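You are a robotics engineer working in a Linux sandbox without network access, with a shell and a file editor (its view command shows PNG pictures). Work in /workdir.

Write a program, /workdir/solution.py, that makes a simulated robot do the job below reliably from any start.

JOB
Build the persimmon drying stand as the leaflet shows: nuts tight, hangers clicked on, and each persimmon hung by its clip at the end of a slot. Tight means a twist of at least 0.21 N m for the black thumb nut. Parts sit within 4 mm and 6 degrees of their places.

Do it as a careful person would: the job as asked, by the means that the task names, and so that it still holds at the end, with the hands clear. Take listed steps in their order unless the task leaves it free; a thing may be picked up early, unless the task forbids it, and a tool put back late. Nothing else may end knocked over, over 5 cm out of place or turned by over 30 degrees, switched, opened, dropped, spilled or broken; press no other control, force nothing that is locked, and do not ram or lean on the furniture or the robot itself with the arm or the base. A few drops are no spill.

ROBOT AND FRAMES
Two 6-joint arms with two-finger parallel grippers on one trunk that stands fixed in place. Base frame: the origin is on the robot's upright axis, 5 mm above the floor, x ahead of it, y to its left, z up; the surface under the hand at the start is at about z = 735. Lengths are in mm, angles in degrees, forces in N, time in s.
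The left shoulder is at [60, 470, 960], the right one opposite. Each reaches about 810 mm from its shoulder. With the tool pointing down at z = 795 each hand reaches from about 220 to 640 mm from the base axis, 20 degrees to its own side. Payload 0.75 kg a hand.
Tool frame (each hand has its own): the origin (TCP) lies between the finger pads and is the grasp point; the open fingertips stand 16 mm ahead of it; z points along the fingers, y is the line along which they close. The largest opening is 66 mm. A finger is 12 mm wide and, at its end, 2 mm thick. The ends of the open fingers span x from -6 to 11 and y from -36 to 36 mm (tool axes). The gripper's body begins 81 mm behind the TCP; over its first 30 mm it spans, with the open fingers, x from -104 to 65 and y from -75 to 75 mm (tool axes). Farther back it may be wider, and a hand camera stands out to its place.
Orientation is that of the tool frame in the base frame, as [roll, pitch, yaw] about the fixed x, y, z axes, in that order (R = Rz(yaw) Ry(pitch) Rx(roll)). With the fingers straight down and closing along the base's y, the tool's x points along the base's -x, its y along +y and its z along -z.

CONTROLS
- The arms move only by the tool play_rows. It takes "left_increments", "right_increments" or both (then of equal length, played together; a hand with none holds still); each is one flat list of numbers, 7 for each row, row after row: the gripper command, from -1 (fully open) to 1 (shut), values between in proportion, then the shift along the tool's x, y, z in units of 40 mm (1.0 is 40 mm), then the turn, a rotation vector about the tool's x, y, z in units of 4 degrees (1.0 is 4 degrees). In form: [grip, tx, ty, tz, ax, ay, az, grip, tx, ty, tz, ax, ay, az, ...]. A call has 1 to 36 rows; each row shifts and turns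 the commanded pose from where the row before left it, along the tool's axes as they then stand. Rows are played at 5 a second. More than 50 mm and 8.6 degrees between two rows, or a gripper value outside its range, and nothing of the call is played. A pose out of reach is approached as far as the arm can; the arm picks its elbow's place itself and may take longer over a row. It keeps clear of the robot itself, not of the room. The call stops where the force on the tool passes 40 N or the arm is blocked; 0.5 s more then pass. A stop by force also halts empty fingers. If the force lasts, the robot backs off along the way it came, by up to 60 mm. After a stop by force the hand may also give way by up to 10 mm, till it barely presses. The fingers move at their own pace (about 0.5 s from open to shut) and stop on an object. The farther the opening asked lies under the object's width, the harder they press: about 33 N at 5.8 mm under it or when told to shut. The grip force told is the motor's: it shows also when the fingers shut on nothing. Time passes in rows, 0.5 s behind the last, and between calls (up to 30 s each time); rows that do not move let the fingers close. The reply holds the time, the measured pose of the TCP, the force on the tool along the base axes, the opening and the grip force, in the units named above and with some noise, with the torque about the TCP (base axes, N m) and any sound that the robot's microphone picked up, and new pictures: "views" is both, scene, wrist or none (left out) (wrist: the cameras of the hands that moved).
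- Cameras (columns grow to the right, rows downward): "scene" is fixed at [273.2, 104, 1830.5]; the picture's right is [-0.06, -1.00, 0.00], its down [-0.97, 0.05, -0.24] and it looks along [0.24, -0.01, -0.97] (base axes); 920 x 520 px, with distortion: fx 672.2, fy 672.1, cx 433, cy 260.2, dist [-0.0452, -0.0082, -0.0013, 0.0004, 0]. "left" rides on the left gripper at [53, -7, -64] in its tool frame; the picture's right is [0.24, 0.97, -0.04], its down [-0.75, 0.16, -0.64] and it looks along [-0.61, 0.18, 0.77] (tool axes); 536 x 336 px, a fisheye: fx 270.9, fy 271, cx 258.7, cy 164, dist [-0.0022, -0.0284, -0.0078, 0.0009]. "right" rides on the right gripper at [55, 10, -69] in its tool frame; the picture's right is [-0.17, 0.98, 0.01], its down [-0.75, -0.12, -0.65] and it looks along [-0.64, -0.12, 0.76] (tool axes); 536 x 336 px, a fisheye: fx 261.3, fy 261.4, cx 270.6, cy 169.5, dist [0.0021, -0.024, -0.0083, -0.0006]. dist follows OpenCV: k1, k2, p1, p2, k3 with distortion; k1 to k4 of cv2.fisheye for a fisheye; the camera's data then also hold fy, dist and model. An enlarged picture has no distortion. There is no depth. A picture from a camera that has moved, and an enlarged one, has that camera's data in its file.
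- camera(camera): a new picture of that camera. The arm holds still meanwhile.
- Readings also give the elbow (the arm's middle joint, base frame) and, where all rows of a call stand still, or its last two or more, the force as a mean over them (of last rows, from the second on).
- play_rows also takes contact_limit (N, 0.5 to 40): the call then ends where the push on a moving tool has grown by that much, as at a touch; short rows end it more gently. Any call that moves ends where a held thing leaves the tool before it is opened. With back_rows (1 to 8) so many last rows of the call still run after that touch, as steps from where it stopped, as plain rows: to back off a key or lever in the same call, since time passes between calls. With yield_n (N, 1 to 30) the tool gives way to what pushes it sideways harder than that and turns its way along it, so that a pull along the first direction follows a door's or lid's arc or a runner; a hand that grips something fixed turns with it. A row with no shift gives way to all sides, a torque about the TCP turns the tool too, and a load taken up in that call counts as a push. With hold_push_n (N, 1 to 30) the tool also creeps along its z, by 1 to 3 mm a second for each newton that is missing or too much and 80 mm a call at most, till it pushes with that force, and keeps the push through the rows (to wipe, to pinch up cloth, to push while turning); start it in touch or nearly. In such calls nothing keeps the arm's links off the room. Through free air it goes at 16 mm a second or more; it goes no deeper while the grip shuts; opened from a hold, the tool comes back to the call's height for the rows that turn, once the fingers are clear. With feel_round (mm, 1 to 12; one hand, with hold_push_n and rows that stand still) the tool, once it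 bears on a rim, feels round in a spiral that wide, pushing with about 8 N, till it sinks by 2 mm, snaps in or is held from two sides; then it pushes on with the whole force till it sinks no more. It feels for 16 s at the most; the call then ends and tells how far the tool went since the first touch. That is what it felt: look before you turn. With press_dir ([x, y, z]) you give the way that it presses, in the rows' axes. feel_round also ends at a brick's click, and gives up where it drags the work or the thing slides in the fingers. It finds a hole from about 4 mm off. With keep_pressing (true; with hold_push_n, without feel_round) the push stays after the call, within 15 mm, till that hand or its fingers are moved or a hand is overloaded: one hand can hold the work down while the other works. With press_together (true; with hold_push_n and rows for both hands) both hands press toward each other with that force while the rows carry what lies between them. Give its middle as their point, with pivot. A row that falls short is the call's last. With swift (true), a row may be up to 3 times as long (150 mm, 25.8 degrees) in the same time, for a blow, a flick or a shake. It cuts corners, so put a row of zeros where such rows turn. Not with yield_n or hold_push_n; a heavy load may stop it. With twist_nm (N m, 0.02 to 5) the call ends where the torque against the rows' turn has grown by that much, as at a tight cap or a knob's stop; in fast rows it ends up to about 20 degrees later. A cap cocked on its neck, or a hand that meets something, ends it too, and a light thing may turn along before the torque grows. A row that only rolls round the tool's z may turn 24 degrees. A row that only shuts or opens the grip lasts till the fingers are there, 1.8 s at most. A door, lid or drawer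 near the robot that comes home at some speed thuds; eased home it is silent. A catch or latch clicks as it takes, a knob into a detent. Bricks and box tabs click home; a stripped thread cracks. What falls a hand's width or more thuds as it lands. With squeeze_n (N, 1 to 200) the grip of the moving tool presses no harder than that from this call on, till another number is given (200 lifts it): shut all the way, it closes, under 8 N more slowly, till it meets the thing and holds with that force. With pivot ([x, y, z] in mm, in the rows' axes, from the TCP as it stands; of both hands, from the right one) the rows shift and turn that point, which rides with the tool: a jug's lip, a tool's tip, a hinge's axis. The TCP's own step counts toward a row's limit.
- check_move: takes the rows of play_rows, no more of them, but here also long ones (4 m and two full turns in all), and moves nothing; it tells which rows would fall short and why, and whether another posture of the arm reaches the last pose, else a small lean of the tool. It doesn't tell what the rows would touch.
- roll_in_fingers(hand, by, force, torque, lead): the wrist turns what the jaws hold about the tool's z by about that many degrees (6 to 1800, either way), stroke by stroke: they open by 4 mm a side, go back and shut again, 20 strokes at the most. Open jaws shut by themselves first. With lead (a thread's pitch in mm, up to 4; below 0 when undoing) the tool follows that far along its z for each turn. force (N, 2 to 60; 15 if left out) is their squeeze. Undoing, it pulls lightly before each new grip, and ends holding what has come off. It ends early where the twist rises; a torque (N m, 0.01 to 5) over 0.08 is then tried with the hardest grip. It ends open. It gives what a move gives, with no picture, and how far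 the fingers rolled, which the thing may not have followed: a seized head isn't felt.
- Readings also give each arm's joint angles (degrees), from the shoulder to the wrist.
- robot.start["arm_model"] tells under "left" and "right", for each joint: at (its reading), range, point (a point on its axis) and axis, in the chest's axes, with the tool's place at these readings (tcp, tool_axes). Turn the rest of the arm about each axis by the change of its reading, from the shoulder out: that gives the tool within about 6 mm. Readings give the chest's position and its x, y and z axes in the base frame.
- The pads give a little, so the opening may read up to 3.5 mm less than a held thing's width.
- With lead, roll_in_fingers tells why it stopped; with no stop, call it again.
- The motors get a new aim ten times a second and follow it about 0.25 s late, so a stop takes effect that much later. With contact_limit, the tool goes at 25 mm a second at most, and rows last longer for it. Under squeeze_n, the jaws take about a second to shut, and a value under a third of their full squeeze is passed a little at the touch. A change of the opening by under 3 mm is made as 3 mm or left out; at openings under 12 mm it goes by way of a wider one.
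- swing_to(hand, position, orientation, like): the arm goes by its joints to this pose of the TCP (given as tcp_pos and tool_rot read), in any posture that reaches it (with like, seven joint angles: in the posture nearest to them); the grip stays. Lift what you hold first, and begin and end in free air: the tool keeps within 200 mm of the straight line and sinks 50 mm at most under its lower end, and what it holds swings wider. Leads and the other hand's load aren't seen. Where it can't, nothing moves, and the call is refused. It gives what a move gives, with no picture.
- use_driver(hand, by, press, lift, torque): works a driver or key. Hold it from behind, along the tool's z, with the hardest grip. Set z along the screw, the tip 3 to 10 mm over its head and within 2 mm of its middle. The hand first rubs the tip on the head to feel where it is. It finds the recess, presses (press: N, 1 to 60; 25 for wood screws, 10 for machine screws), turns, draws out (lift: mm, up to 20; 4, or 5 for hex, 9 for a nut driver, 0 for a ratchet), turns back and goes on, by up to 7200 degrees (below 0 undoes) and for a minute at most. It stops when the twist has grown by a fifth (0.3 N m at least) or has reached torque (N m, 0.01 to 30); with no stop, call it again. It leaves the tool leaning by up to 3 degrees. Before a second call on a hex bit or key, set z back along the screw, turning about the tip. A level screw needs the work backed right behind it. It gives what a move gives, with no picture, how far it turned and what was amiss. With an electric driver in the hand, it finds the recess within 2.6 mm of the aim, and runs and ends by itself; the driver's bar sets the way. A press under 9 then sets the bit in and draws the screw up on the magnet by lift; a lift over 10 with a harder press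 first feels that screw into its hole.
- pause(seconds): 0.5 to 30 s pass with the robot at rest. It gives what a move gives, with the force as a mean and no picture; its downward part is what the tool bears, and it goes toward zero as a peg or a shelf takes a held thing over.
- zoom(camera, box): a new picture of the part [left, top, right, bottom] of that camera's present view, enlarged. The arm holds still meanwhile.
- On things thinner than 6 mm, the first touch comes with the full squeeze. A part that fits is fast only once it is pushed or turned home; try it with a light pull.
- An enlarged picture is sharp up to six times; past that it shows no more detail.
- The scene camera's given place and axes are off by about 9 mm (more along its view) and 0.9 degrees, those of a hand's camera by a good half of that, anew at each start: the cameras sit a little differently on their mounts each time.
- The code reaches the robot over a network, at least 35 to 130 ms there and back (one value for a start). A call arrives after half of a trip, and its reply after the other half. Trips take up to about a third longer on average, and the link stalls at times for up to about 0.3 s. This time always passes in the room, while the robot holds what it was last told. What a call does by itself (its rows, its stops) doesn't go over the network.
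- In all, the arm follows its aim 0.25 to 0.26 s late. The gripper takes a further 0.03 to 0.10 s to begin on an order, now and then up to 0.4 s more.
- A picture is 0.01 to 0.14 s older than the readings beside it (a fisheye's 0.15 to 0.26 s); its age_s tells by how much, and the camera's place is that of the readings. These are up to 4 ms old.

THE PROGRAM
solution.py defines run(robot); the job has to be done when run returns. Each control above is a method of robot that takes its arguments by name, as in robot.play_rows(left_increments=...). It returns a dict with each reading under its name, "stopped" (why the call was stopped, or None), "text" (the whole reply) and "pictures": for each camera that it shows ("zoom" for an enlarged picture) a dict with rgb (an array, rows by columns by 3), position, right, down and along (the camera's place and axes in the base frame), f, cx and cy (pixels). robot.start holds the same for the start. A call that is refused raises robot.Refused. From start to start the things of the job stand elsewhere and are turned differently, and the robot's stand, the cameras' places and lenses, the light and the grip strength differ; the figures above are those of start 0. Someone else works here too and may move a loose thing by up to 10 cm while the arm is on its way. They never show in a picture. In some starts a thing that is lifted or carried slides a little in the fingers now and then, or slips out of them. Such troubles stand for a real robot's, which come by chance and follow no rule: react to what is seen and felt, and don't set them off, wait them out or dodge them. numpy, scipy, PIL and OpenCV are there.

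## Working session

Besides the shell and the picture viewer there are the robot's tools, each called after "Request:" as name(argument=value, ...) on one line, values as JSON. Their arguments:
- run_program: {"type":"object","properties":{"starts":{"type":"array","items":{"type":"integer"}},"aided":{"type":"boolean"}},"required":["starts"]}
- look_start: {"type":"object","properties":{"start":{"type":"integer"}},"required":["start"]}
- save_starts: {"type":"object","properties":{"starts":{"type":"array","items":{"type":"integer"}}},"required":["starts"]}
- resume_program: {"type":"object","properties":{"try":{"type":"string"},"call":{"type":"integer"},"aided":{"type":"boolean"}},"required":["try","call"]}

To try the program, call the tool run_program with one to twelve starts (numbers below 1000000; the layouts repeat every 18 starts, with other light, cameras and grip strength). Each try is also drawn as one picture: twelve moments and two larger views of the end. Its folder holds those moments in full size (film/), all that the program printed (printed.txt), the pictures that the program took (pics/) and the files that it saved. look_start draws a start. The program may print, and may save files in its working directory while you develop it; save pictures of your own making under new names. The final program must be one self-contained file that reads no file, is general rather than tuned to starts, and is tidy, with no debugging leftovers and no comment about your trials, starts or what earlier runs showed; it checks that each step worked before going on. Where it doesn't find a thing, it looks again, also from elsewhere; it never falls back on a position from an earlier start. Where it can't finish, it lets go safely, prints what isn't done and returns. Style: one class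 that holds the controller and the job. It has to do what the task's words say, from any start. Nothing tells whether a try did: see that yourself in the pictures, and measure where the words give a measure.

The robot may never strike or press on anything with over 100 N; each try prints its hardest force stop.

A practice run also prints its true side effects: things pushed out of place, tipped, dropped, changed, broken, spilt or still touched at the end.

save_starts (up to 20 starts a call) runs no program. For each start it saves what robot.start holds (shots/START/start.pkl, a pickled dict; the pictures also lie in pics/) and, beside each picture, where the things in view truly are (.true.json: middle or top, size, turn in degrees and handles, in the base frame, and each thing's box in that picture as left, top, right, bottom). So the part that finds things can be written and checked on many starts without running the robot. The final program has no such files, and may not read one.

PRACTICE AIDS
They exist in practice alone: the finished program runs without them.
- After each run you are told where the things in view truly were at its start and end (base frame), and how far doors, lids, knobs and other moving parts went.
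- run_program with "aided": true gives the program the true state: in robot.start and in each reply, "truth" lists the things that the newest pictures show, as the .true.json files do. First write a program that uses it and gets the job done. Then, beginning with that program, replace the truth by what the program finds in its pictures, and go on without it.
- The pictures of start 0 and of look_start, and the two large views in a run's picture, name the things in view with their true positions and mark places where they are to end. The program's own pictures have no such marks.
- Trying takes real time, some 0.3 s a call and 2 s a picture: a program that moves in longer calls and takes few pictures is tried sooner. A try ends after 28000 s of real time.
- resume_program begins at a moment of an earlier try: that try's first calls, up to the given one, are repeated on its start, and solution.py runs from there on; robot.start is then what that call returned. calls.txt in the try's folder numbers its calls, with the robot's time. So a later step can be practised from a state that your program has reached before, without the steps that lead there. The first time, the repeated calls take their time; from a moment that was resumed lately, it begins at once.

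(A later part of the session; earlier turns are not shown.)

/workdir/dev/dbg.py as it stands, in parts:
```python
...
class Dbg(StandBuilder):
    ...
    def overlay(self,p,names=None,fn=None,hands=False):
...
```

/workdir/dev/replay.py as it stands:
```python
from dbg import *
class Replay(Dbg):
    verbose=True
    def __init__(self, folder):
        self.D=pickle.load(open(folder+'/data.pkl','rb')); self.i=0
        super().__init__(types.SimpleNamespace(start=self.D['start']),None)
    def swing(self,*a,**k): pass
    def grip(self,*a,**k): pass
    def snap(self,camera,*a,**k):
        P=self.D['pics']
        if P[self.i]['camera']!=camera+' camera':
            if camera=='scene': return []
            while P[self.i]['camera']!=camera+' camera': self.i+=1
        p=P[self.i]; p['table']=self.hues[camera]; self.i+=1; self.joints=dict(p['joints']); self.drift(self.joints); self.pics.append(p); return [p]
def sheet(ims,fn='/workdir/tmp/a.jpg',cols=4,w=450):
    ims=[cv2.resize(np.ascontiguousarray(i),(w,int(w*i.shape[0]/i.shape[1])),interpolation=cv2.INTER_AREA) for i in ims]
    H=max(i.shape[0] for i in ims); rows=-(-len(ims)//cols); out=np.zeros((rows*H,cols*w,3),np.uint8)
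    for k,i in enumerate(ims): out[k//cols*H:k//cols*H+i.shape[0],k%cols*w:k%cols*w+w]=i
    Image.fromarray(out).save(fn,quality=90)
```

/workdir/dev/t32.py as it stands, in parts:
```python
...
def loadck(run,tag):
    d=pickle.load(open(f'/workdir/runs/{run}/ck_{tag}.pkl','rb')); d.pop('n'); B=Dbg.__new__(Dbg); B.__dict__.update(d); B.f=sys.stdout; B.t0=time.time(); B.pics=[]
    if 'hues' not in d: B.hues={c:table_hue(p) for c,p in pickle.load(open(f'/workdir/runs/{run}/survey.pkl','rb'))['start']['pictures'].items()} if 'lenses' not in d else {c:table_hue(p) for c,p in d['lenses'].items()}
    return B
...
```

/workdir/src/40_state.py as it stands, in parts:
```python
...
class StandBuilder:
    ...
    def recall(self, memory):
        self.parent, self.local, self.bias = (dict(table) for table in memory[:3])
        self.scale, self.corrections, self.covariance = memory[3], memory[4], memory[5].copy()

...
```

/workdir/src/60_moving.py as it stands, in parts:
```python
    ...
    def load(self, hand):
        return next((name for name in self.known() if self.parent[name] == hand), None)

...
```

```bash
cd /workdir; R=$(ls runs | tail -1 | cut -c1-3); tools/sum $R; tools/qual $R
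```

```text
== 051_start219 last: CK inspection  [1864  1752]
748 TROUBLE start_nut the nut 1 is not where it was
774 FOUND nut 1 [523.4 45.9 741.2] 0.01 [4.4 -11.1 -0.1 -0.9 0.0]
1270 TROUBLE hang_persimmon  row 11 (left hand): the held thing left the tool
1295 FOUND persimmon 2 [676.4 138.2 741.7] 0.01 [4.4 -12.8 0.3 0.0 0.0]
1602 TROUBLE hang_persimmon  row 8 (left hand): the held thing left the tool
1616 FOUND persimmon 4 [581.8 407.5 741.6] 0.02 [7.8 -12.5 0.2 0.0 0.0]
== 051_start234 last: CK inspection  [1911  1780]
556 TROUBLE set_post the post 1 is 4.7 mm and 2 degrees off its place
1166 TROUBLE click_hanger the hanger 1 is not where it was
1184 FOUND hanger 1 [488.1 -341.5 736.1] 0.01 [4.1 -0.5 0.0 -0.0 0.0]
== 051_start242 last: CK inspection  [1666  1548]
== 051_start243 last: CK inspection  [1932  1806]
182 TROUBLE lay_out the persimmon 2 is not where it was
206 FOUND persimmon 2 [406.1 322.3 739.3] 0.01 [1.1 0.3 0.2 0.0 0.0]
1290 TROUBLE hang_persimmon  row 11 (left hand): the held thing left the tool
1307 FOUND persimmon 2 [456.1 241.3 739.1] 0.0 [1.1 1.3 -0.0 0.0 0.0]
1550 TROUBLE hang_persimmon  row 23 (left hand): the held thing left the tool
1568 FOUND persimmon 5 [474.3 172.9 781.3] 110.46 [1.1 -0.3 2.1 0.0 -0.5]
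1619 TROUBLE hang_persimmon the persimmon 5 has slipped
1626 LOAD persimmon 5 True [-0.4 110.3 -0.3] tilt 4.34 [1.4 0.6 -0.4 0.0 0.3]
== 051_start253 last: CK inspection  [1733  1665]
== 051_start254 last: CK post_1  [2413  2620]
293 TROUBLE lay_out the sole or the beam did not follow the fingers
324 FOUND beam [196.4 7.2 766.5] 169.76 [-44.7 -45.8 -8.1 0.9 158.8]
501 TROUBLE mount_beam the beam cannot be moved
534 FOUND beam [193.7 5.4 734.1] 0.01 [-48.4 -47.6 -19.1 1.4 -11.0]
534 TROUBLE mount_beam the beam cannot be moved
581 FOUND beam [242.6 58.0 753.0] 10.96 [-1.4 5.0 -0.5 0.9 -0.0]
628 TROUBLE mount_beam  row 7 (left hand): the held thing left the tool
876 FOUND beam NOT
876 TROUBLE mount_beam no beam is to be seen
1155 FOUND beam NOT
1155 TROUBLE mount_beam no beam is to be seen
1390 FOUND beam NOT
1390 TROUBLE mount_beam no beam is to be seen
1621 FOUND beam NOT
1621 TROUBLE mount_beam no beam is to be seen
1862 FOUND beam NOT
1862 TROUBLE mount_beam no beam is to be seen
2116 FOUND beam NOT
2116 TROUBLE mount_beam no beam is to be seen
2341 FOUND beam NOT
2341 TROUBLE mount_beam no beam is to be seen
2604 FOUND beam NOT
== 051_start256 last: CK inspection  [1766  1626]
224 TROUBLE lay_out  row 8 (right hand): the held thing left the tool
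246 FOUND beam [394.5 -121.8 738.4] 0.34 [-0.6 1.2 -2.1 -0.1 0.3]
== 051_start32 last: CK inspection  [2247  2173]
369 TROUBLE lay_out the sole or the beam did not follow the fingers
450 TROUBLE lay_out the sole or the beam did not follow the fingers
531 TROUBLE lay_out the sole or the beam did not follow the fingers
604 TROUBLE lay_out  row 1 (right hand): the force on the tool passed its limit at 40 N (the readings are from after the stop)
639 FOUND beam [474.8 104.5 768.6] 0.11 [-0.2 5.5 -2.1 0.3 0.1]
670 FOUND post 2 [565.5 -40.9 768.7] 0.02 [0.5 7.1 -2.5 1.0 0.0]
774 TROUBLE lay_out the sole or the beam did not follow the fingers
1165 TROUBLE start_nut the nut 2 is askew in the fingers
1176 LOAD nut 2 True [-0.2 0.3 -2.3] tilt 0.66 [1.8 5.9 -1.7 -11.9 0.7]
219 be83; ha81; nu88 118:0 64:48; pe82; po82 88:0 88:0 91:0; so88 91:0;
234 be81; ha77 175:0; nu72 70:52; pe80; po79 108:0 109:0 117:0 142:0; so84 109:0;
242 be87; ha84; nu84; pe84; po82 119:0 81:0 81:0 82:0 96:0; so92 82:0;
243 be81; ha78; nu82; pe82 255:0 40:0; po82 94:0 94:0 97:0; so89 97:0;
253 be81; ha80; nu77; pe81; po76 128:0 94:0 95:0 97:0; so86 97:0;
254 be87 49:0; nu80; po86; so84;
256 be83; ha83; nu83; pe81; po77 107:0 98:0 98:0 99:0 102:52; so87 99:0;
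32 be85 67:0 80:0; ha78; nu75; pe79; po76 171:0 171:0 174:0 199:0; so86 174:0;
```

```bash
cd /workdir; W=150 tools/win 051_start254 225 300 | grep -v -E "SWING|settle" | sed 's/lag \[[^]]*\]//; s/ o 0.0//' | awk '/^\|[0-9]+ +[lr] \[/{printf "%s", $0; if(++n%4==0) print ""; next} {print}'; echo; W=150 tools/win 051_start32 330 900 | grep -v -E "SWING|settle|FIND" | sed 's/lag \[[^]]*\]//; s/ o 0.0//; s/  */ /g' | awk '/^\|[0-9]+ +[lr] \[/{printf "%s", $0; if(++n%6==0) print ""; next} {print}' | head -60
```

```text
sole@46l,47r,48s:0.88 |241 look sole d[0.3 0.3 0.0]0.1 e[-2.4 7.4 0.4 0.9 0.1]
|268 TOW left 11.5 top 759.07
|268 TOW right 25.61 top 759.07
|269     l [612.6 224.9 745.5]  F [0 5 7] |269     r [570.1 -28.8 750.6]  F [13 8 3] |270     l [593.0 217.0 748.5]  F [16 -3 -2] |270     r [552.4 -37.8 752.7]  F [15 11 2] 
|271     l [573.2 209.6 751.8]  F [10 -1 -0] |271     r [534.6 -45.9 753.4]  F [14 8 5] |273     l [553.3 202.6 753.3]  F [13 -3 1] |273     r [516.5 -53.6 753.5]  F [13 10 7] 
|274     l [531.6 196.9 752.2]  F [13 -3 6] |274     r [497.9 -61.4 752.8]  F [12 10 7] |275     l [510.8 190.5 750.8]  F [12 -2 6] |275     r [480.6 -69.9 752.1]  F [15 11 13] 
|277     l [488.4 185.7 748.2]  F [13 -3 4] |277     r [462.5 -77.4 750.7]  F [11 9 7] |278     l [468.8 178.3 746.7]  F [13 -4 0] |278     r [444.6 -86.3 749.4]  F [13 10 9] 
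|279     l [448.1 170.1 746.3]  F [14 -6 2] |279     r [426.0 -95.8 747.8]  F [11 9 5] |281     l [427.0 162.1 747.5]  F [14 -4 4] |281     r [409.0 -104.2 747.5]  F [12 10 9] 
|282     l [406.6 153.7 748.3]  F [10 -5 1] |282     r [392.8 -112.5 747.4]  F [11 10 11] |283     l [386.8 146.2 749.7]  F [11 -5 5] |283     r [377.3 -119.7 747.5]  F [11 10 9] 
|284     l [367.9 138.6 750.1]  F [12 -4 4] |284     r [359.6 -127.5 748.0]  F [11 10 9] |286     l [345.8 130.8 750.2]  F [11 -5 6] |286     r [342.0 -135.5 747.4]  F [11 10 8] 
|287     l [345.7 130.9 750.1]  F [0 0 5] |287     r [341.9 -135.7 747.5]  F [-2 0 5] |290     l [344.4 130.3 817.5]  F [-1 0 -6] |293     r [339.7 -136.9 816.7]  F [1 1 -4] 
sole@49l,50r,51s:0.81 0 0 0 |293 look sole d[1.8 1.0 -0.1]0.2 e[-2.3 5.7 0.2 1.0 0.0]
|293 TROUBLE lay_out the sole or the beam did not follow the fingers

sole@64l,65r,66s:0.74 0 |336 look sole d[-2.1 4.6 0.0]2.4 e[-0.5 6.0 -1.8 0.9 0.3]
|361 TOW left 5.9 top 768.62
|361 TOW right 42.24 top 768.62
|362 l [497.3 307.3 757.4] F [5 2 6] |362 r [562.8 33.7 768.8] F [6 -3 24] |363 l [497.2 307.4 757.3] F [6 -1 5] |363 r [562.6 34.2 768.9] F [-3 -4 10] |366 l [498.2 307.2 828.0] F [2 -1 -4] |369 r [561.7 35.3 843.4] F [4 5 -5] 
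sole@67l,68r,69s:0.85 0 0 0 |369 look sole d[-2.6 -2.0 -0.1]2.0 e[-0.5 5.5 -1.4 0.5 0.1]
|369 TROUBLE lay_out the sole or the beam did not follow the fingers
sole@77l,78r,79s:0.79 0 |418 look sole d[0.1 0.1 -0.0]0.0 e[-0.4 5.8 -1.6 0.4 0.2]
|442 TOW left 6.02 top 768.84
|442 TOW right 43.02 top 768.84
|443 l [495.0 306.4 756.7] F [13 -2 -2] |443 r [560.9 34.6 769.6] F [9 1 23] |444 l [494.8 306.9 756.2] F [-1 -1 5] |444 r [560.7 35.3 770.1] F [0 4 8] |447 l [495.7 306.8 823.9] F [-1 1 -5] |450 r [560.7 35.7 842.4] F [3 3 -5] 
sole@80l,81r,82s:0.86 0 0 |450 look sole d[-1.8 -1.2 -0.1]1.6 e[-0.9 6.3 -1.4 0.0 0.1]
|450 TROUBLE lay_out the sole or the beam did not follow the fingers
sole@90l,91r,92s:0.79 0 |500 look sole d[0.1 0.1 -0.0]0.0 e[-0.9 6.4 -1.6 0.0 0.2]
|524 TOW left 6.09 top 768.84
|524 TOW right 43.13 top 768.84
|524 l [491.0 307.8 757.5] F [14 -4 1] |524 r [561.9 36.5 771.1] F [12 4 23] |525 l [490.7 308.1 757.2] F [0 -0 5] |525 r [561.0 36.7 771.4] F [8 12 8] |528 l [488.6 309.0 824.2] F [-2 2 -6] |531 r [558.0 36.4 843.7] F [0 -1 -5] 
sole@93l,94r,95s:0.87 beam@93l,94r,95s:0.59 0 |531 look sole d[-2.5 -2.3 -0.1]1.9 e[-1.1 5.9 -1.5 0.8 0.1] beam d[-1.9 -1.3 -0.4]0.5 e[-17.1 75.2 -2.1
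|531 TROUBLE lay_out the sole or the beam did not follow the fingers
sole@103l,104r,105s:0.78 0 |581 look sole d[0.0 0.3 -0.0]0.0 e[-1.1 6.1 -1.9 0.8 0.1]
|604 TROUBLE lay_out the arm was stopped: stopped in row 1 (right hand): the force on the tool passed its limit at 40 N (the readings are from after t
|639 FOUND beam [474.8 104.5 768.6] 0.11 [-0.2 5.5 -2.1 0.3 0.1]
|670 FOUND post 2 [565.5 -40.9 768.7] 0.02 [0.5 7.1 -2.5 1.0 0.0]
|670 GRASP beam left lean 5 w 28.84 [475 105 769]
beam@117l:0.87 |696 look beam d[0.1 0.0 -0.0]0.0 e[-0.1 5.6 -2.1 0.4 0.1]
beam@118l:0.88 |705 look beam d[-0.3 0.0 0.4]0.3 e[0.1 5.2 -2.7 0.4 0.7]
beam@119l:0.86 |708 look beam d[-0.1 0.0 -0.0]0.0 e[-0.3 6.4 -2.8 0.7 0.2]
beam@120l,121r,122s:0.91 |717 look beam d[-0.3 -0.4 -0.5]1.0 e[-0.3 5.3 -2.2 -0.1 0.7]
sole@123l,124r,125s:0.86 |742 look sole d[-0.0 0.1 -0.0]0.1 e[-1.0 6.1 -2.0 0.7 0.1]
|766 TOW left 5.92 top 768.41
|766 TOW right 52.39 top 768.41
|766 l [489.1 308.0 755.6] F [5 1 4] |766 r [556.9 38.2 766.2] F [10 6 2] |768 l [463.6 308.1 757.3] F [12 -3 3] |768 r [524.2 35.7 771.0] F [10 5 4] |768 l [463.2 308.0 757.1] F [1 -2 8] |768 r [523.3 35.7 771.4] F [3 4 4] 
|772 l [462.6 308.2 826.2] F [-0 1 -5] |774 r [523.7 36.8 842.3] F [2 4 -5] sole@126l,127r,128s:0.90 beam@126l,127r,128s:0.90 |774 look sole d[3.8 -2.6 -0.1]0.6 e[-0.3 6.2 -1.9 0.1 0.1] beam d[1.2 0.1 -0.0]0.3 e[-0.8 6.1 -2.2 
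|774 TROUBLE lay_out the sole or the beam did not follow the fingers
sole@136l,137r,138s:0.89 |820 look sole d[0.1 0.0 -0.0]0.0 e[-0.2 6.3 -1.9 0.1 0.2]
|845 TOW left 5.9 top 768.5
|845 TOW right 31.96 top 768.5
|846 l [459.8 306.5 756.2] F [12 -3 1] |846 r [532.8 35.4 760.8] F [6 -2 14] |847 l [440.3 306.3 757.4] F [11 -2 1] |847 r [502.5 34.1 762.2] F [3 -5 4] 
|848 l [424.1 305.1 758.7] F [12 -2 1] |848 r [476.7 31.3 765.1] F [15 11 6] |850 l [409.7 301.7 758.7] F [10 -2 1] |850 r [452.1 26.3 764.9] F [14 9 11] |851 l [396.6 296.0 758.5] F [9 -1 1] |851 r [431.0 19.9 765.1] F [15 13 11] 
|852 l [385.1 289.4 758.4] F [10 -2 3] |852 r [413.8 13.1 765.5] F [13 10 12] |853 l [375.2 281.0 758.3] F [10 -2 4] |853 r [398.4 4.4 765.6] F [13 12 12] |854 l [368.5 271.4 760.5] F [3 4 3] |854 r [385.2 -7.5 765.2] F [13 13 11] 
|855 l [361.8 256.5 764.4] F [-4 6 2] |855 r [372.6 -22.3 762.0] F [7 8 8] |856 l [358.5 244.1 761.9] F [-3 8 18] |856 r [363.6 -36.1 759.4] F [5 12 6] |858 l [353.3 228.4 758.0] F [-4 9 12] |858 r [353.5 -54.6 757.7] F [7 16 9] 
|859 l [351.4 212.2 757.6] F [-4 11 13] |859 r [348.1 -71.0 758.0] F [8 16 9] |860 l [348.8 190.5 757.7] F [-3 9 6] |860 r [347.2 -92.9 756.1] F [3 9 3] |861 l [347.3 167.2 756.5] F [-6 10 10] |861 r [346.3 -116.3 751.7] F [6 15 5] 
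|862 l [347.3 167.5 756.3] F [4 -4 6] |862 r [346.3 -116.2 751.7] F [-1 -1 12] |865 l [347.7 168.2 823.5] F [-1 1 -5] |868 r [344.0 -116.9 820.0] F [-1 -1 -6] sole@139l,140r,141s:0.86 0 beam@139l,140r,141s:0.94 |868 look sole d[2.7 0.9 -0.1]0.4 e[0.5 5.3 -2.1 0.2 0.1] beam d[-10.3 -16.8 -0.0]1.0 e[0.2 5.5 -2
|868 GRASP beam left lean 10 w 28.84 [316 66 768]
beam@142l:0.93 |881 look beam d[0.0 -0.2 0.0]0.0 e[0.4 5.5 -2.5 0.6 0.7]
beam@143l:0.87 |893 look beam d[-0.3 0.1 -0.0]0.4 e[0.1 5.0 -2.7 0.5 1.0]
beam@144l:0.88 |896 look beam d[-0.0 0.0 -0.0]0.1 e[0.5 5.5 -2.4 0.4 -0.1]
```

```bash
cd /workdir/dev; cat > t76.py <<'E'
"""t76.py run:id ... : overlays of logged looks before the fit"""
from t32 import *
ims=[]
for a in sys.argv[1:]:
    run,i=a.split(':'); C=loadck(run,'survey'); mem,n,P=pickle.load(open(f'/workdir/runs/{run}/lk_{int(i):03d}.pkl','rb')); C.recall(mem)
    ims+=[C.overlay(p,['sole','beam','block']) for p in P]
sheet(ims,cols=3,w=430)
E
python3 t76.py 051_start254:46 051_start254:49 && echo ok
```

```text
ok
```

```bash
cd /workdir; ls; cat src/80_job.py
```

```text
dev
pics
runs
shots
solution.py
src
src_bak1
src_bak2
src_bak3
start0
tmp
tools
    # ---- the steps of the job

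    def seat(self, name, x=0.0, y=0.0, z=0.0, yaw=0.0):
        """The pose at a point of a part's nominal shape."""
        return self.where(name) @ flat_pose(*self.scale * np.array([x, y, z]), yaw)

    def place(self, kind, index=0, end=0):
        """Where the leaflet wants the part of a step."""
        if kind == 'post':
            return self.seat('sole', index * SPAN, 0, SOLE_TOP)
        if kind == 'beam':
            right, left = (self.point(self.fitted['post', side], STUD_TOP * UP) for side in (-1, 1))
            return flat_pose(*(left + right) / 2 - self.scale * STUD * UP, heading_of(left - right))
        if kind == 'nut':
            return self.seat(self.fitted['post', index], z=POST_TOP + BEAM_TOP)
        if kind == 'hanger':
            return self.seat('beam', index * PITCH, 0, NOTCH_FLOOR - PLATE_LOW, 90)
        return self.seat(self.fitted['hanger', index], end * (SLOT_END + STEM), 0, PLATE_TOP - PERCH)

    def confirm(self, step, name):
        """Counts a step as done if its part is seen to sit in its place."""
        key = pose(KEYS[step[0]][0])
        shift, angle = gap(self.where(name) @ key, self.nearest(name, self.place(*step)) @ key)
        angle = tilt_of(self.where(name)) if step[0] == 'persimmon' else angle
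        if shift > 2.8 or angle > 5:
            raise RuntimeError(f'the {name} is {shift:.1f} mm and {angle:.0f} degrees off its place')
        self.fitted[step] = name

    def face(self, name, yaw):
        """Of the two ways round that look alike, takes a part to lie the one nearer to this yaw."""
        if abs(wrap(yaw_of(self.where(name)) - yaw)) > 90:
            self.put(name, self.parent[name], self.local[name] @ flat_pose(0, 0, 0, 180), 0.5 * ON_TABLE + 0.1)

    def towing_way(self):
        """Poses of the sole on its way to where both arms reach it, clear of the block that holds the posts."""
        start, block, ways = self.where('sole'), self.bodies(self.known('block')), []
        for y, bend in product((0, 15, 30), (1, 1.5, 2.2)):
            end = self.where('table') @ flat_pose(HOME[0], y, 0, 90)
            shares = [(1 - (1 - t)**bend, t**bend) for t in np.linspace(0, 1, 40)]
            way = [shifted(blend(start, end, a), (b - a) * (end[1, 3] - start[1, 3]) * Y) for a, b in shares]
            ways.append((min(distance(block, carry(self.sized(T), SKINS['sole']), 20) for T in way[2:]), -len(ways), way))
        return max(ways)[2]

    def towing_poses(self, hand, way):
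        """Poses of a hand whose shut fingers stay in the socket on its side while the sole goes a way."""
        options, obstacles, hull = [], self.obstacles(['sole']), hull_of(0)
        for roll, skew, extra in product(range(-90, 91, 30), range(-45, 46, 15), (-6, 0, 8, 16)):
            poses = []
            for T in way:
                mouth = carry(self.sized(T), (SIDE[hand] * SPAN, 0, SOLE_TOP))
                out = mouth - SHOULDER[hand]
                lean = np.interp(np.linalg.norm(out[:2]), (520, 670, 760), (extra, 31 + extra, 60))
                axes = tool_axes(heading_of(out) + skew, lean) @ turn(roll * UP)
                poses.append(pose(mouth, axes) @ pose((-2.5, 0, 12 * np.cos(RAD * lean) - TIP)))
            room = min(self.room(obstacles, carry(T, hull)) for T in (poses[0], poses[0] @ BACK_OFF))
            room = min(room, *(self.room(self.obstacles(['sole', 'beam']), carry(T, hull)) for T in poses[4::4]))
            cost = strain(self.angles(hand, np.array(poses))).max() + abs(roll) / 90 + abs(skew) / 40 + extra / 8
            options.append((cost - min(room, 12) / 2, len(options), np.array(poses)))
        return min(options)[2]

    def clear_way(self, way):
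        """Sets aside what lies in the sole's way. The beam rides on the sole, clear of the hand that has to reach farther."""
        left, right = (np.linalg.norm(self.point('sole', (side * SPAN, 0, 0)) - SHOULDER[hand]) for hand, side in SIDE.items())
        berth = np.array([np.clip((right - left) / 1.5, -32, 32), 67, SOLE_TOP])
        swept = [carry(self.sized(T), np.vstack([SKINS['sole'], SKINS['beam'] + berth])) for T in way]
        course = KDTree(np.vstack(swept[2:])[:, :2])
        for name in self.known()[::-1]:
            room = course.query(self.point(name, some_of(SKINS[kind_of(name)], 200))[:, :2], distance_upper_bound=14)[0].min()
            if self.parent[name] != 'table' or kind_of(name) in ('sole', 'block', 'post') or room > 14:
                continue
            if name == 'beam':
                self.lay_on_sole(name, berth)
            else:
                self.set_down(name, [self.spots(name, 0, swept)])

    def haul(self, poses):
        """Leads both hands through poses against the sole's drag, pressing a hand down that rises. Tells if they stay in."""
        paths = {hand: self.lead(hand, self.angles(hand, poses[hand]))[1:] for hand in SIDE}
        pulls = {hand: DRAG * unit(np.gradient(poses[hand][:, :3, 3] * (X + Y), axis=0)) for hand in SIDE}
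        press = {hand: 2 + 7 * ramp(tilt_of(poses[hand][0]), 165, 145) for hand in SIDE}
        top = self.point('sole', SOLE_TOP * UP)[2]
        for rows in np.split(np.arange(len(paths['left'])), range(1, len(paths['left']), 3)):
            self.play({hand: [path[i] + give(hand, path[i], pulls[hand][i] - press[hand] * UP) for i in rows]
                       for hand, path in paths.items()})
            for hand in SIDE:
                press[hand] = np.clip(press[hand] - 0.6 * (self.miss(hand, poses[hand][rows[-1]], PAD)[2] + 1), 0, 16)
                if carry(self.where(hand), FINGERTIP)[2] > top:
                    return False
        return True

    def tow(self):
        """Draws the sole toward the robot with a hand in each socket."""
        self.clear_way(self.towing_way())
        for hand in SIDE:
            self.set_jaws(hand, 0)
            self.travel(hand, self.angles(hand, self.towing_poses(hand, self.towing_way())[0] @ pose(-75 * UP)))
        self.doubt('sole', 1.5 * ON_TABLE)
        if not self.look(['sole'], [*SIDE, 'scene']):
            raise RuntimeError('the sole is not where it was')
        way = self.towing_way()
        poses = {hand: self.towing_poses(hand, way) for hand in SIDE}
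        for hand in SIDE:
            self.glide(hand, poses[hand][0] @ pose(-16 * UP))
            self.settle(hand, poses[hand][0] @ pose(-14 * UP), tolerance=1.5)
            self.glide(hand, poses[hand][0], 6.0)
        hooked = self.haul(poses)
        left, right = (carry(self.where(hand), FINGERTIP) for hand in SIDE)
        self.put('sole', 'table', flat_pose(*(left + right)[:2] / 2, 0, heading_of(left - right)), [8, 6, 0.2, 0.1, 0.1, 3])
        self.play({hand: [self.joints[hand]] * 2 for hand in SIDE})
        for hand in SIDE:
            self.glide(hand, shifted(self.where(hand), 70 * UP))
        if self.parent['beam'] == 'sole':
            slide = BEAM_SLIDE * (way[0] - self.where('sole'))[:3, 3]
            self.put('beam', 'sole', inverse(self.where('sole')) @ shifted(self.where('beam'), slide), [6, 9, 0.3, 0.1, 0.1, 3])
        if len(self.look(['sole', 'beam'], [*SIDE, 'scene'])) < 2 or not hooked:
            raise RuntimeError('the sole or the beam did not follow the fingers')
```

View /workdir/tmp/a.jpg

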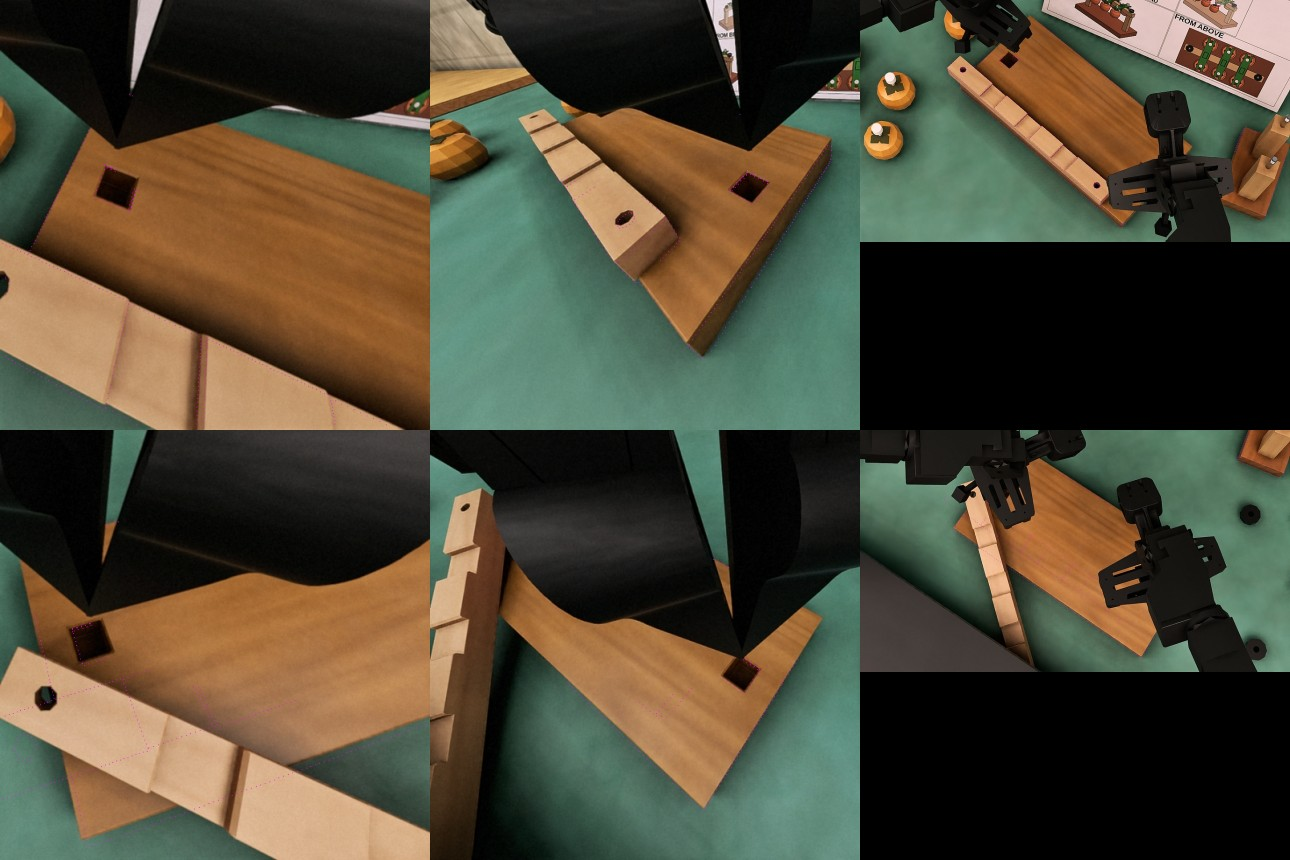

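```bash
cd /workdir; cat src/40_state.py
```

```text
# -------------------------------------------------------------------------------------------------- the job

COUNT = {'sole': 1, 'beam': 1, 'persimmon': 6, 'post': 2, 'block': 1, 'hanger': 3, 'nut': 2}
# The turn about its upright axis after which a part looks the same.
PERIOD = {'sole': 180, 'beam': 180, 'persimmon': 15, 'post': 90, 'block': 180, 'hanger': 180, 'nut': 36}
# How far a part that has fallen may have rolled about its x axis.
ROLLS = {'beam': (90, 180), 'persimmon': (30, 68, 90, 115), 'post': (90,), 'hanger': (90, 114, 180), 'nut': (90, 180)}
# The rolls at which a part stays as it is set down.
RESTS = {'beam': (0, 90, 180), 'persimmon': (0, 90), 'post': (90,), 'hanger': (0, 90, 114, 180), 'nut': (0, 90, 180)}
STEPS = [('survey',), ('sole',), ('post', -1), ('post', 1), ('beam',),
         ('nut', -1), ('twist', -1), ('nut', 1), ('twist', 1), ('hanger', -1), ('hanger', 0), ('hanger', 1),
         *(('persimmon', notch, end) for end in (1, -1) for notch in (-1, 0, 1)), ('inspection',)]
PATIENCE = 10  # how often one step may fail
TABLE_HEIGHT = 738.0
WORK_AREA = np.array([[195.0, -570.0], [830.0, 570.0]])
FENCE = np.array([(x, y, 0) for x in range(205, 706, 10) for y in range(-600, 601, 10) if x in (205, 705) or abs(y) == 600])
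SCENE_DOUBT = [10, 10, 12, 0.9, 0.9, 0.9]
ON_TABLE = np.array([1, 1, 0.02, 0.01, 0.01, 1])
IN_HAND = np.array([0.7, 0.2, 0.7, 0.5, 1.2, 0.5])
SLIP = np.array([4, 0.3, 4, 1.5, 10, 1.5])
JOLT = np.array([7, 7, 0.1, 0.05, 0.05, 4])
HOME = np.array([350.0, 0.0])
DRAG = 9.0  # the pull of each hand with which the sole slides
BEAM_SLIDE = 0.11  # the share of the sole's way by which the beam that rides on it stays behind
STOPOVER = 4.0  # the cost of setting a part down on its way
MAKESHIFT, LAST_RESORT = 5.0, 25.0  # the costs of grips that only serve to bring a part nearer
# Where parts may be pinched: the point, the line along which the fingers close, the width, and a cost.
GRIPS = {
    'post': [((0, 0, z), axis, 26, cost) for z, cost in ((55, 0), (72, 0.2), (88, 0.5)) for axis in (X, Y)],
    'beam': [((0, 0, 11), Y, 28, 0)],
    'nut': [((0, 0, z), turn(a * UP) @ X, 28.5, cost)
            for z, cost in ((8.5, 0), (11.5, 1), (6, MAKESHIFT)) for a in range(0, 180, 36)],
    'hanger': [((0, 0, 26.5), X, 26, 0), ((0, 0, 26.5), Y, 16, 0), ((0, 0, 7), X, 36, MAKESHIFT)]
    + [((0, y, 28.5), X, 26, MAKESHIFT) for y in (-5, 0, 5)] + [((x, 0, 15), Y, 28, MAKESHIFT) for x in (-52, -32, 32, 52)],
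    'persimmon': [((0, 0, z), turn(a * UP) @ X, width, cost) for a in range(0, 180, 15)
                  for z, width, cost in ((73, 15, 0), (25, 54, LAST_RESORT))],
}
# The points of each part that have to meet what bears it.
KEYS = {'post': [(0, 0, -TENON)], 'beam': [(-SPAN, 0, 0), (SPAN, 0, 0)], 'nut': [(0, 0, 0)],
        'hanger': [(0, -14, 0), (0, 14, 0)], 'persimmon': [(0, 0, HEAD_LOW - 6)]}
PAD = np.array([3.0, 0.0, 12.0])  # the point of the tool with which the fingers pinch
FINGERTIP = np.array([3.0, 0.0, TIP])
CLIP_SQUEEZE, FRUIT_SQUEEZE = 7.0, 4.0
STROKE, LEAD = 324.0, 1.3  # the wrist's turn from grip to grip, and a nut's way for each full turn
TIGHT = 0.37  # N m as read, with the wrist's friction and a margin in it
GAPE = 16.0  # how much wider than a part the fingers open
BACK_OFF = pose(-50 * UP)
LIFT = 38 * UP
# Views from above all things for the left hand, mirrored for the right: x, y, height, heading, lean, bank.
SURVEY = [(400, 170, 240, -35, 25, 0), (430, 340, 250, -10, 0, 0), (350, 330, 250, 0, 35, 0),
          (370, 20, 230, 0, 15, -28), (400, 200, 240, 55, 0, 0), (440, 260, 230, -30, -25, 0),
          (520, 250, 240, -85, 10, 20), (500, 330, 240, -150, -5, 0)]


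def kind_of(name):
    return name.split()[0]


def table_hue(picture):
    """The table's hue as a camera renders it."""
    points = carry(inverse(camera_pose(picture)), list(product(range(230, 681, 15), range(-520, 521, 15), [TABLE_HEIGHT])))
    colours = colours_at(picture, project(picture, points[in_view(picture, points)])[None], 2)[0]
    return np.median(hue_of(colours[colours.max(1) > 0.4 * np.percentile(colours.max(1), 80)]), axis=1)


def twins(kind):
    """The turns after which a part looks the same."""
    return np.array([flat_pose(0, 0, 0, yaw) for yaw in range(0, 360, PERIOD[kind])])


@lru_cache
def grips(kind, scale):
    """All ways to hold a part: poses of the tool in its frame, widths and costs."""
    out = []
    for (point, axis, width, cost), sign, lean in product(GRIPS[kind], (-1, 1), range(0, 360, 5)):
        across = sign * axis
        along = -turn(lean * across) @ UP
        R = np.column_stack([np.cross(across, along), across, along])
        tool = pose(scale * np.array(point) - R @ (PAD * UP if kind == 'nut' else PAD), R)
        if distance([(SHAPES[kind], pose(rotation=scale * np.eye(3)))], carry(tool, hull_of(scale * width + 4)), 1) > 0:
            out.append((tool, scale * width, cost))
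    return [np.array(column) for column in zip(*out)]


class StandBuilder:
    """Controller and job. A step that does not work out raises RuntimeError, and is tried again from a fresh look."""

    def __init__(self, robot):
        self.robot, self.reply = robot, robot.start
        self.lenses = robot.start['pictures']
        self.hues = {camera: table_hue(picture) for camera, picture in self.lenses.items()}
        self.random = np.random.default_rng(0)
        self.joints = {hand: backward(hand, read_pose(robot.start, hand)) for hand in SIDE}
        self.aim = dict(self.joints)
        self.slack = {hand: SLACK.copy() for hand in SIDE}
        self.sense = {hand: np.zeros(6, int) for hand in SIDE}  # 1 for the joints that last turned forward
        self.jaws = {hand: -1.0 for hand in SIDE}
        self.bias = {hand: np.zeros(6) for hand in SIDE}
        self.last_view = {hand: forward(hand, self.joints[hand]) for hand in SIDE}
        self.scale = 1.0
        self.way_out = {hand: 60 * UP for hand in SIDE}
        self.fitted = {}  # the steps that are done, each with its part
        self.last_seen = {}
        self.fumbles = 0  # how often things have gone wrong since the last grasp
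        self.setbacks, self.whim = 0, np.eye(3)  # how often the present step has failed, and the orientation now liked
        self.clicked = False
        self.parts = [kind if n == 1 else f'{kind} {i + 1}' for kind, n in COUNT.items() for i in range(n)]
        frames = ['table', 'scene camera', *self.parts]
        frames += [hand + piece for hand in SIDE for piece in ('', ' shoulder', ' camera', ' joints')]
        self.slot = {name: slice(6 * i + 1, 6 * i + 7) for i, name in enumerate(frames)}
        self.covariance = 1e-6 * np.eye(6 * len(frames) + 1)
        self.corrections = np.zeros(len(self.covariance))
        self.parent, self.local = {}, {}
        self.put('table', None, flat_pose(0, 0, TABLE_HEIGHT))
        self.put('scene camera', None, camera_pose(self.lenses['scene']))
        for hand in SIDE:
            self.put(hand + ' shoulder', None, pose(SHOULDER[hand]))
            self.put(hand + ' camera', hand, inverse(read_pose(robot.start, hand)) @ camera_pose(self.lenses[hand]))
        self.doubt_everything()

    # ---- what is known: a tree of frames, each with six entries in the filter's state; entry 0 is the kit's scale

    def put(self, name, parent, local, spread=0.0):
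        """Sets a frame anew, at a pose in its parent."""
        self.parent[name], self.local[name] = parent, local
        self.covariance[self.slot[name]] = self.covariance[:, self.slot[name]] = 0
        self.doubt(name, np.maximum(spread, 1e-3))

    def doubt(self, name, spread):
        """A frame may have shifted and turned by about that much, in its parent's axes; a held part turns at the pads."""
        T = self.local.get(name, np.eye(4))
        effect = np.kron(np.eye(2), T[:3, :3].T)
        if name in self.parts and self.parent[name] in SIDE:
            effect[:3, 3:] = RAD * np.cross(carry(inverse(T), PAD), T[:3, :3]).T
        self.covariance[self.slot[name], self.slot[name]] += effect @ np.diag(np.ones(6) * spread)**2 @ effect.T

    def doubt_everything(self):
        """Keeps all estimates, but trusts them no more than at the outset; the parts may be off all together."""
        self.covariance = 1e-6 * np.eye(len(self.covariance))
        self.covariance[0, 0] = 0.05**2
        self.doubt('table', [0, 0, 8, 0.05, 0.05, 0])
        self.doubt('scene camera', SCENE_DOUBT)
        for hand in SIDE:
            self.put(hand, hand + ' shoulder', np.eye(4))
            self.doubt(hand + ' shoulder', [5, 4, 3, 0.5, 0.5, 0])
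            self.doubt(hand + ' joints', [0.9, 0.6, 0.8, 2.5, 2.5, 3])
            self.doubt(hand + ' camera', [5, 5, 5, 0.5, 0.5, 0.5])
        together = np.zeros((len(self.covariance), 2))
        for name in self.known():
            self.doubt(name, 9 * ON_TABLE + (kind_of(name) == 'post'))
            together[self.slot[name]][:3] = 30 * self.local[name][:2, :3].T
        self.covariance += together @ together.T

    def forget(self, name):
        self.last_seen[name] = self.where(name)
        del self.parent[name]

    def known(self, kind=None):
        return [name for name in self.parts if self.root(name) in self.parent and kind in (None, kind_of(name))]

    def root(self, name):
        """The part that lies on the table or in a hand and bears this one."""
        return self.root(self.parent[name]) if self.parent.get(name) in self.parts else name

    def remember(self):
        return dict(self.parent), dict(self.local), dict(self.bias), self.scale, self.corrections, self.covariance.copy()

    def recall(self, memory):
        self.parent, self.local, self.bias = (dict(table) for table in memory[:3])
        self.scale, self.corrections, self.covariance = memory[3], memory[4], memory[5].copy()

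    def correct(self, change):
        self.scale += change[0]
        self.corrections = self.corrections + change
        for name in self.local:
            step = change[self.slot[name]]
            self.local[name] = self.local[name] @ pose(step[:3], turn(step[3:]))
        for hand in SIDE:
            self.bias[hand] = self.bias[hand] + change[self.slot[hand + ' joints']]

    def drift(self, joints):
        """What the joints' biases don't explain of a hand's place changes as the hand moves."""
        for hand in SIDE:
            now = forward(hand, joints[hand])
            shift, angle = gap(now, self.last_view[hand])
            kept = np.exp(-shift / 200 - angle / 60)
            self.last_view[hand], self.local[hand] = now, blend(np.eye(4), self.local[hand], kept)
            self.covariance[self.slot[hand]] *= kept
            self.covariance[:, self.slot[hand]] *= kept
            self.doubt(hand, np.sqrt(1 - kept**2) * np.repeat([0.6, 0.15], 3) + np.repeat([0.06, 0.04], 3))

    def where(self, name, joints=None):
        if name in SIDE:
            return self.mounting(name) @ forward(name, (joints or self.joints)[name] + self.bias[name]) @ self.local[name]
        if name not in self.parent:
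            raise RuntimeError(f'the {name} has not been found')
        return self.where(self.parent[name], joints) @ self.local[name] if self.parent[name] else self.local[name]

    def mounting(self, hand):
        return self.local[hand + ' shoulder'] @ pose(-SHOULDER[hand])

    def angles(self, hand, T):
        """The joint readings at which a hand truly has this pose."""
        return backward(hand, inverse(self.mounting(hand)) @ T @ inverse(self.local[hand])) - self.bias[hand]

    def twists(self, name, joints):
        """How a frame moves for each entry of the state: shift at the base's origin, and turn in radians."""
        out = self.twists(self.parent[name], joints) if self.parent[name] else np.zeros((6, len(self.covariance)))
        if name in SIDE:
            _, points, axes = chain(name, joints[name] + self.bias[name])
            out[:, self.slot[name + ' joints']] = RAD * np.vstack([np.cross(points, axes).T, axes.T])
        T = self.where(name, joints)
        R = T[:3, :3]
        out[:, self.slot[name]] = np.block([[R, RAD * np.cross(T[:3, 3], R.T).T], [0 * R, RAD * R]])
        return out

    def sized(self, T):
        return pose(T[:3, 3], self.scale * T[:3, :3])

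    def point(self, name, nominal):
        """Where points of a part's nominal shape are."""
        return carry(self.sized(self.where(name)), nominal)

    def bodies(self, names, moment=None):
        """The solids of parts and hands with their placements, now or at the moment of a picture."""
        out = []
        for name in names:
            T = self.where(name, moment and moment['joints'])
            if name in SIDE:
                opening = moment['openings'][name] if moment else self.opening(name)
                out += [(FINGERS[s], T @ pose(s * opening / 2 * Y)) for s in FINGERS]
            else:
                out.append((SHAPES[kind_of(name)], self.sized(T)))
        return out

    def scenery(self, picture):
        """All that may hide something in a picture, in its camera's frame."""
        joints, bodies = picture['joints'], [*self.bodies([*self.known(), *SIDE], picture), PLINTH]
        for hand in SIDE:
            bodies.append((PALM if picture['camera'] == hand + ' camera' else PALM + BRACKET, self.where(hand, joints)))
            points = carry(self.mounting(hand), chain(hand, joints[hand] + self.bias[hand])[1])
            for a, b in zip(points[1:3], points[2:4]):
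                across = 85 * unit(np.cross(b - a, UP))
                bodies.append((LIMB, pose(a, np.column_stack([across, np.cross(unit(b - a), across), b - a]))))
        view = self.view(picture)
        return [(solids, view @ T) for solids, T in bodies]
```

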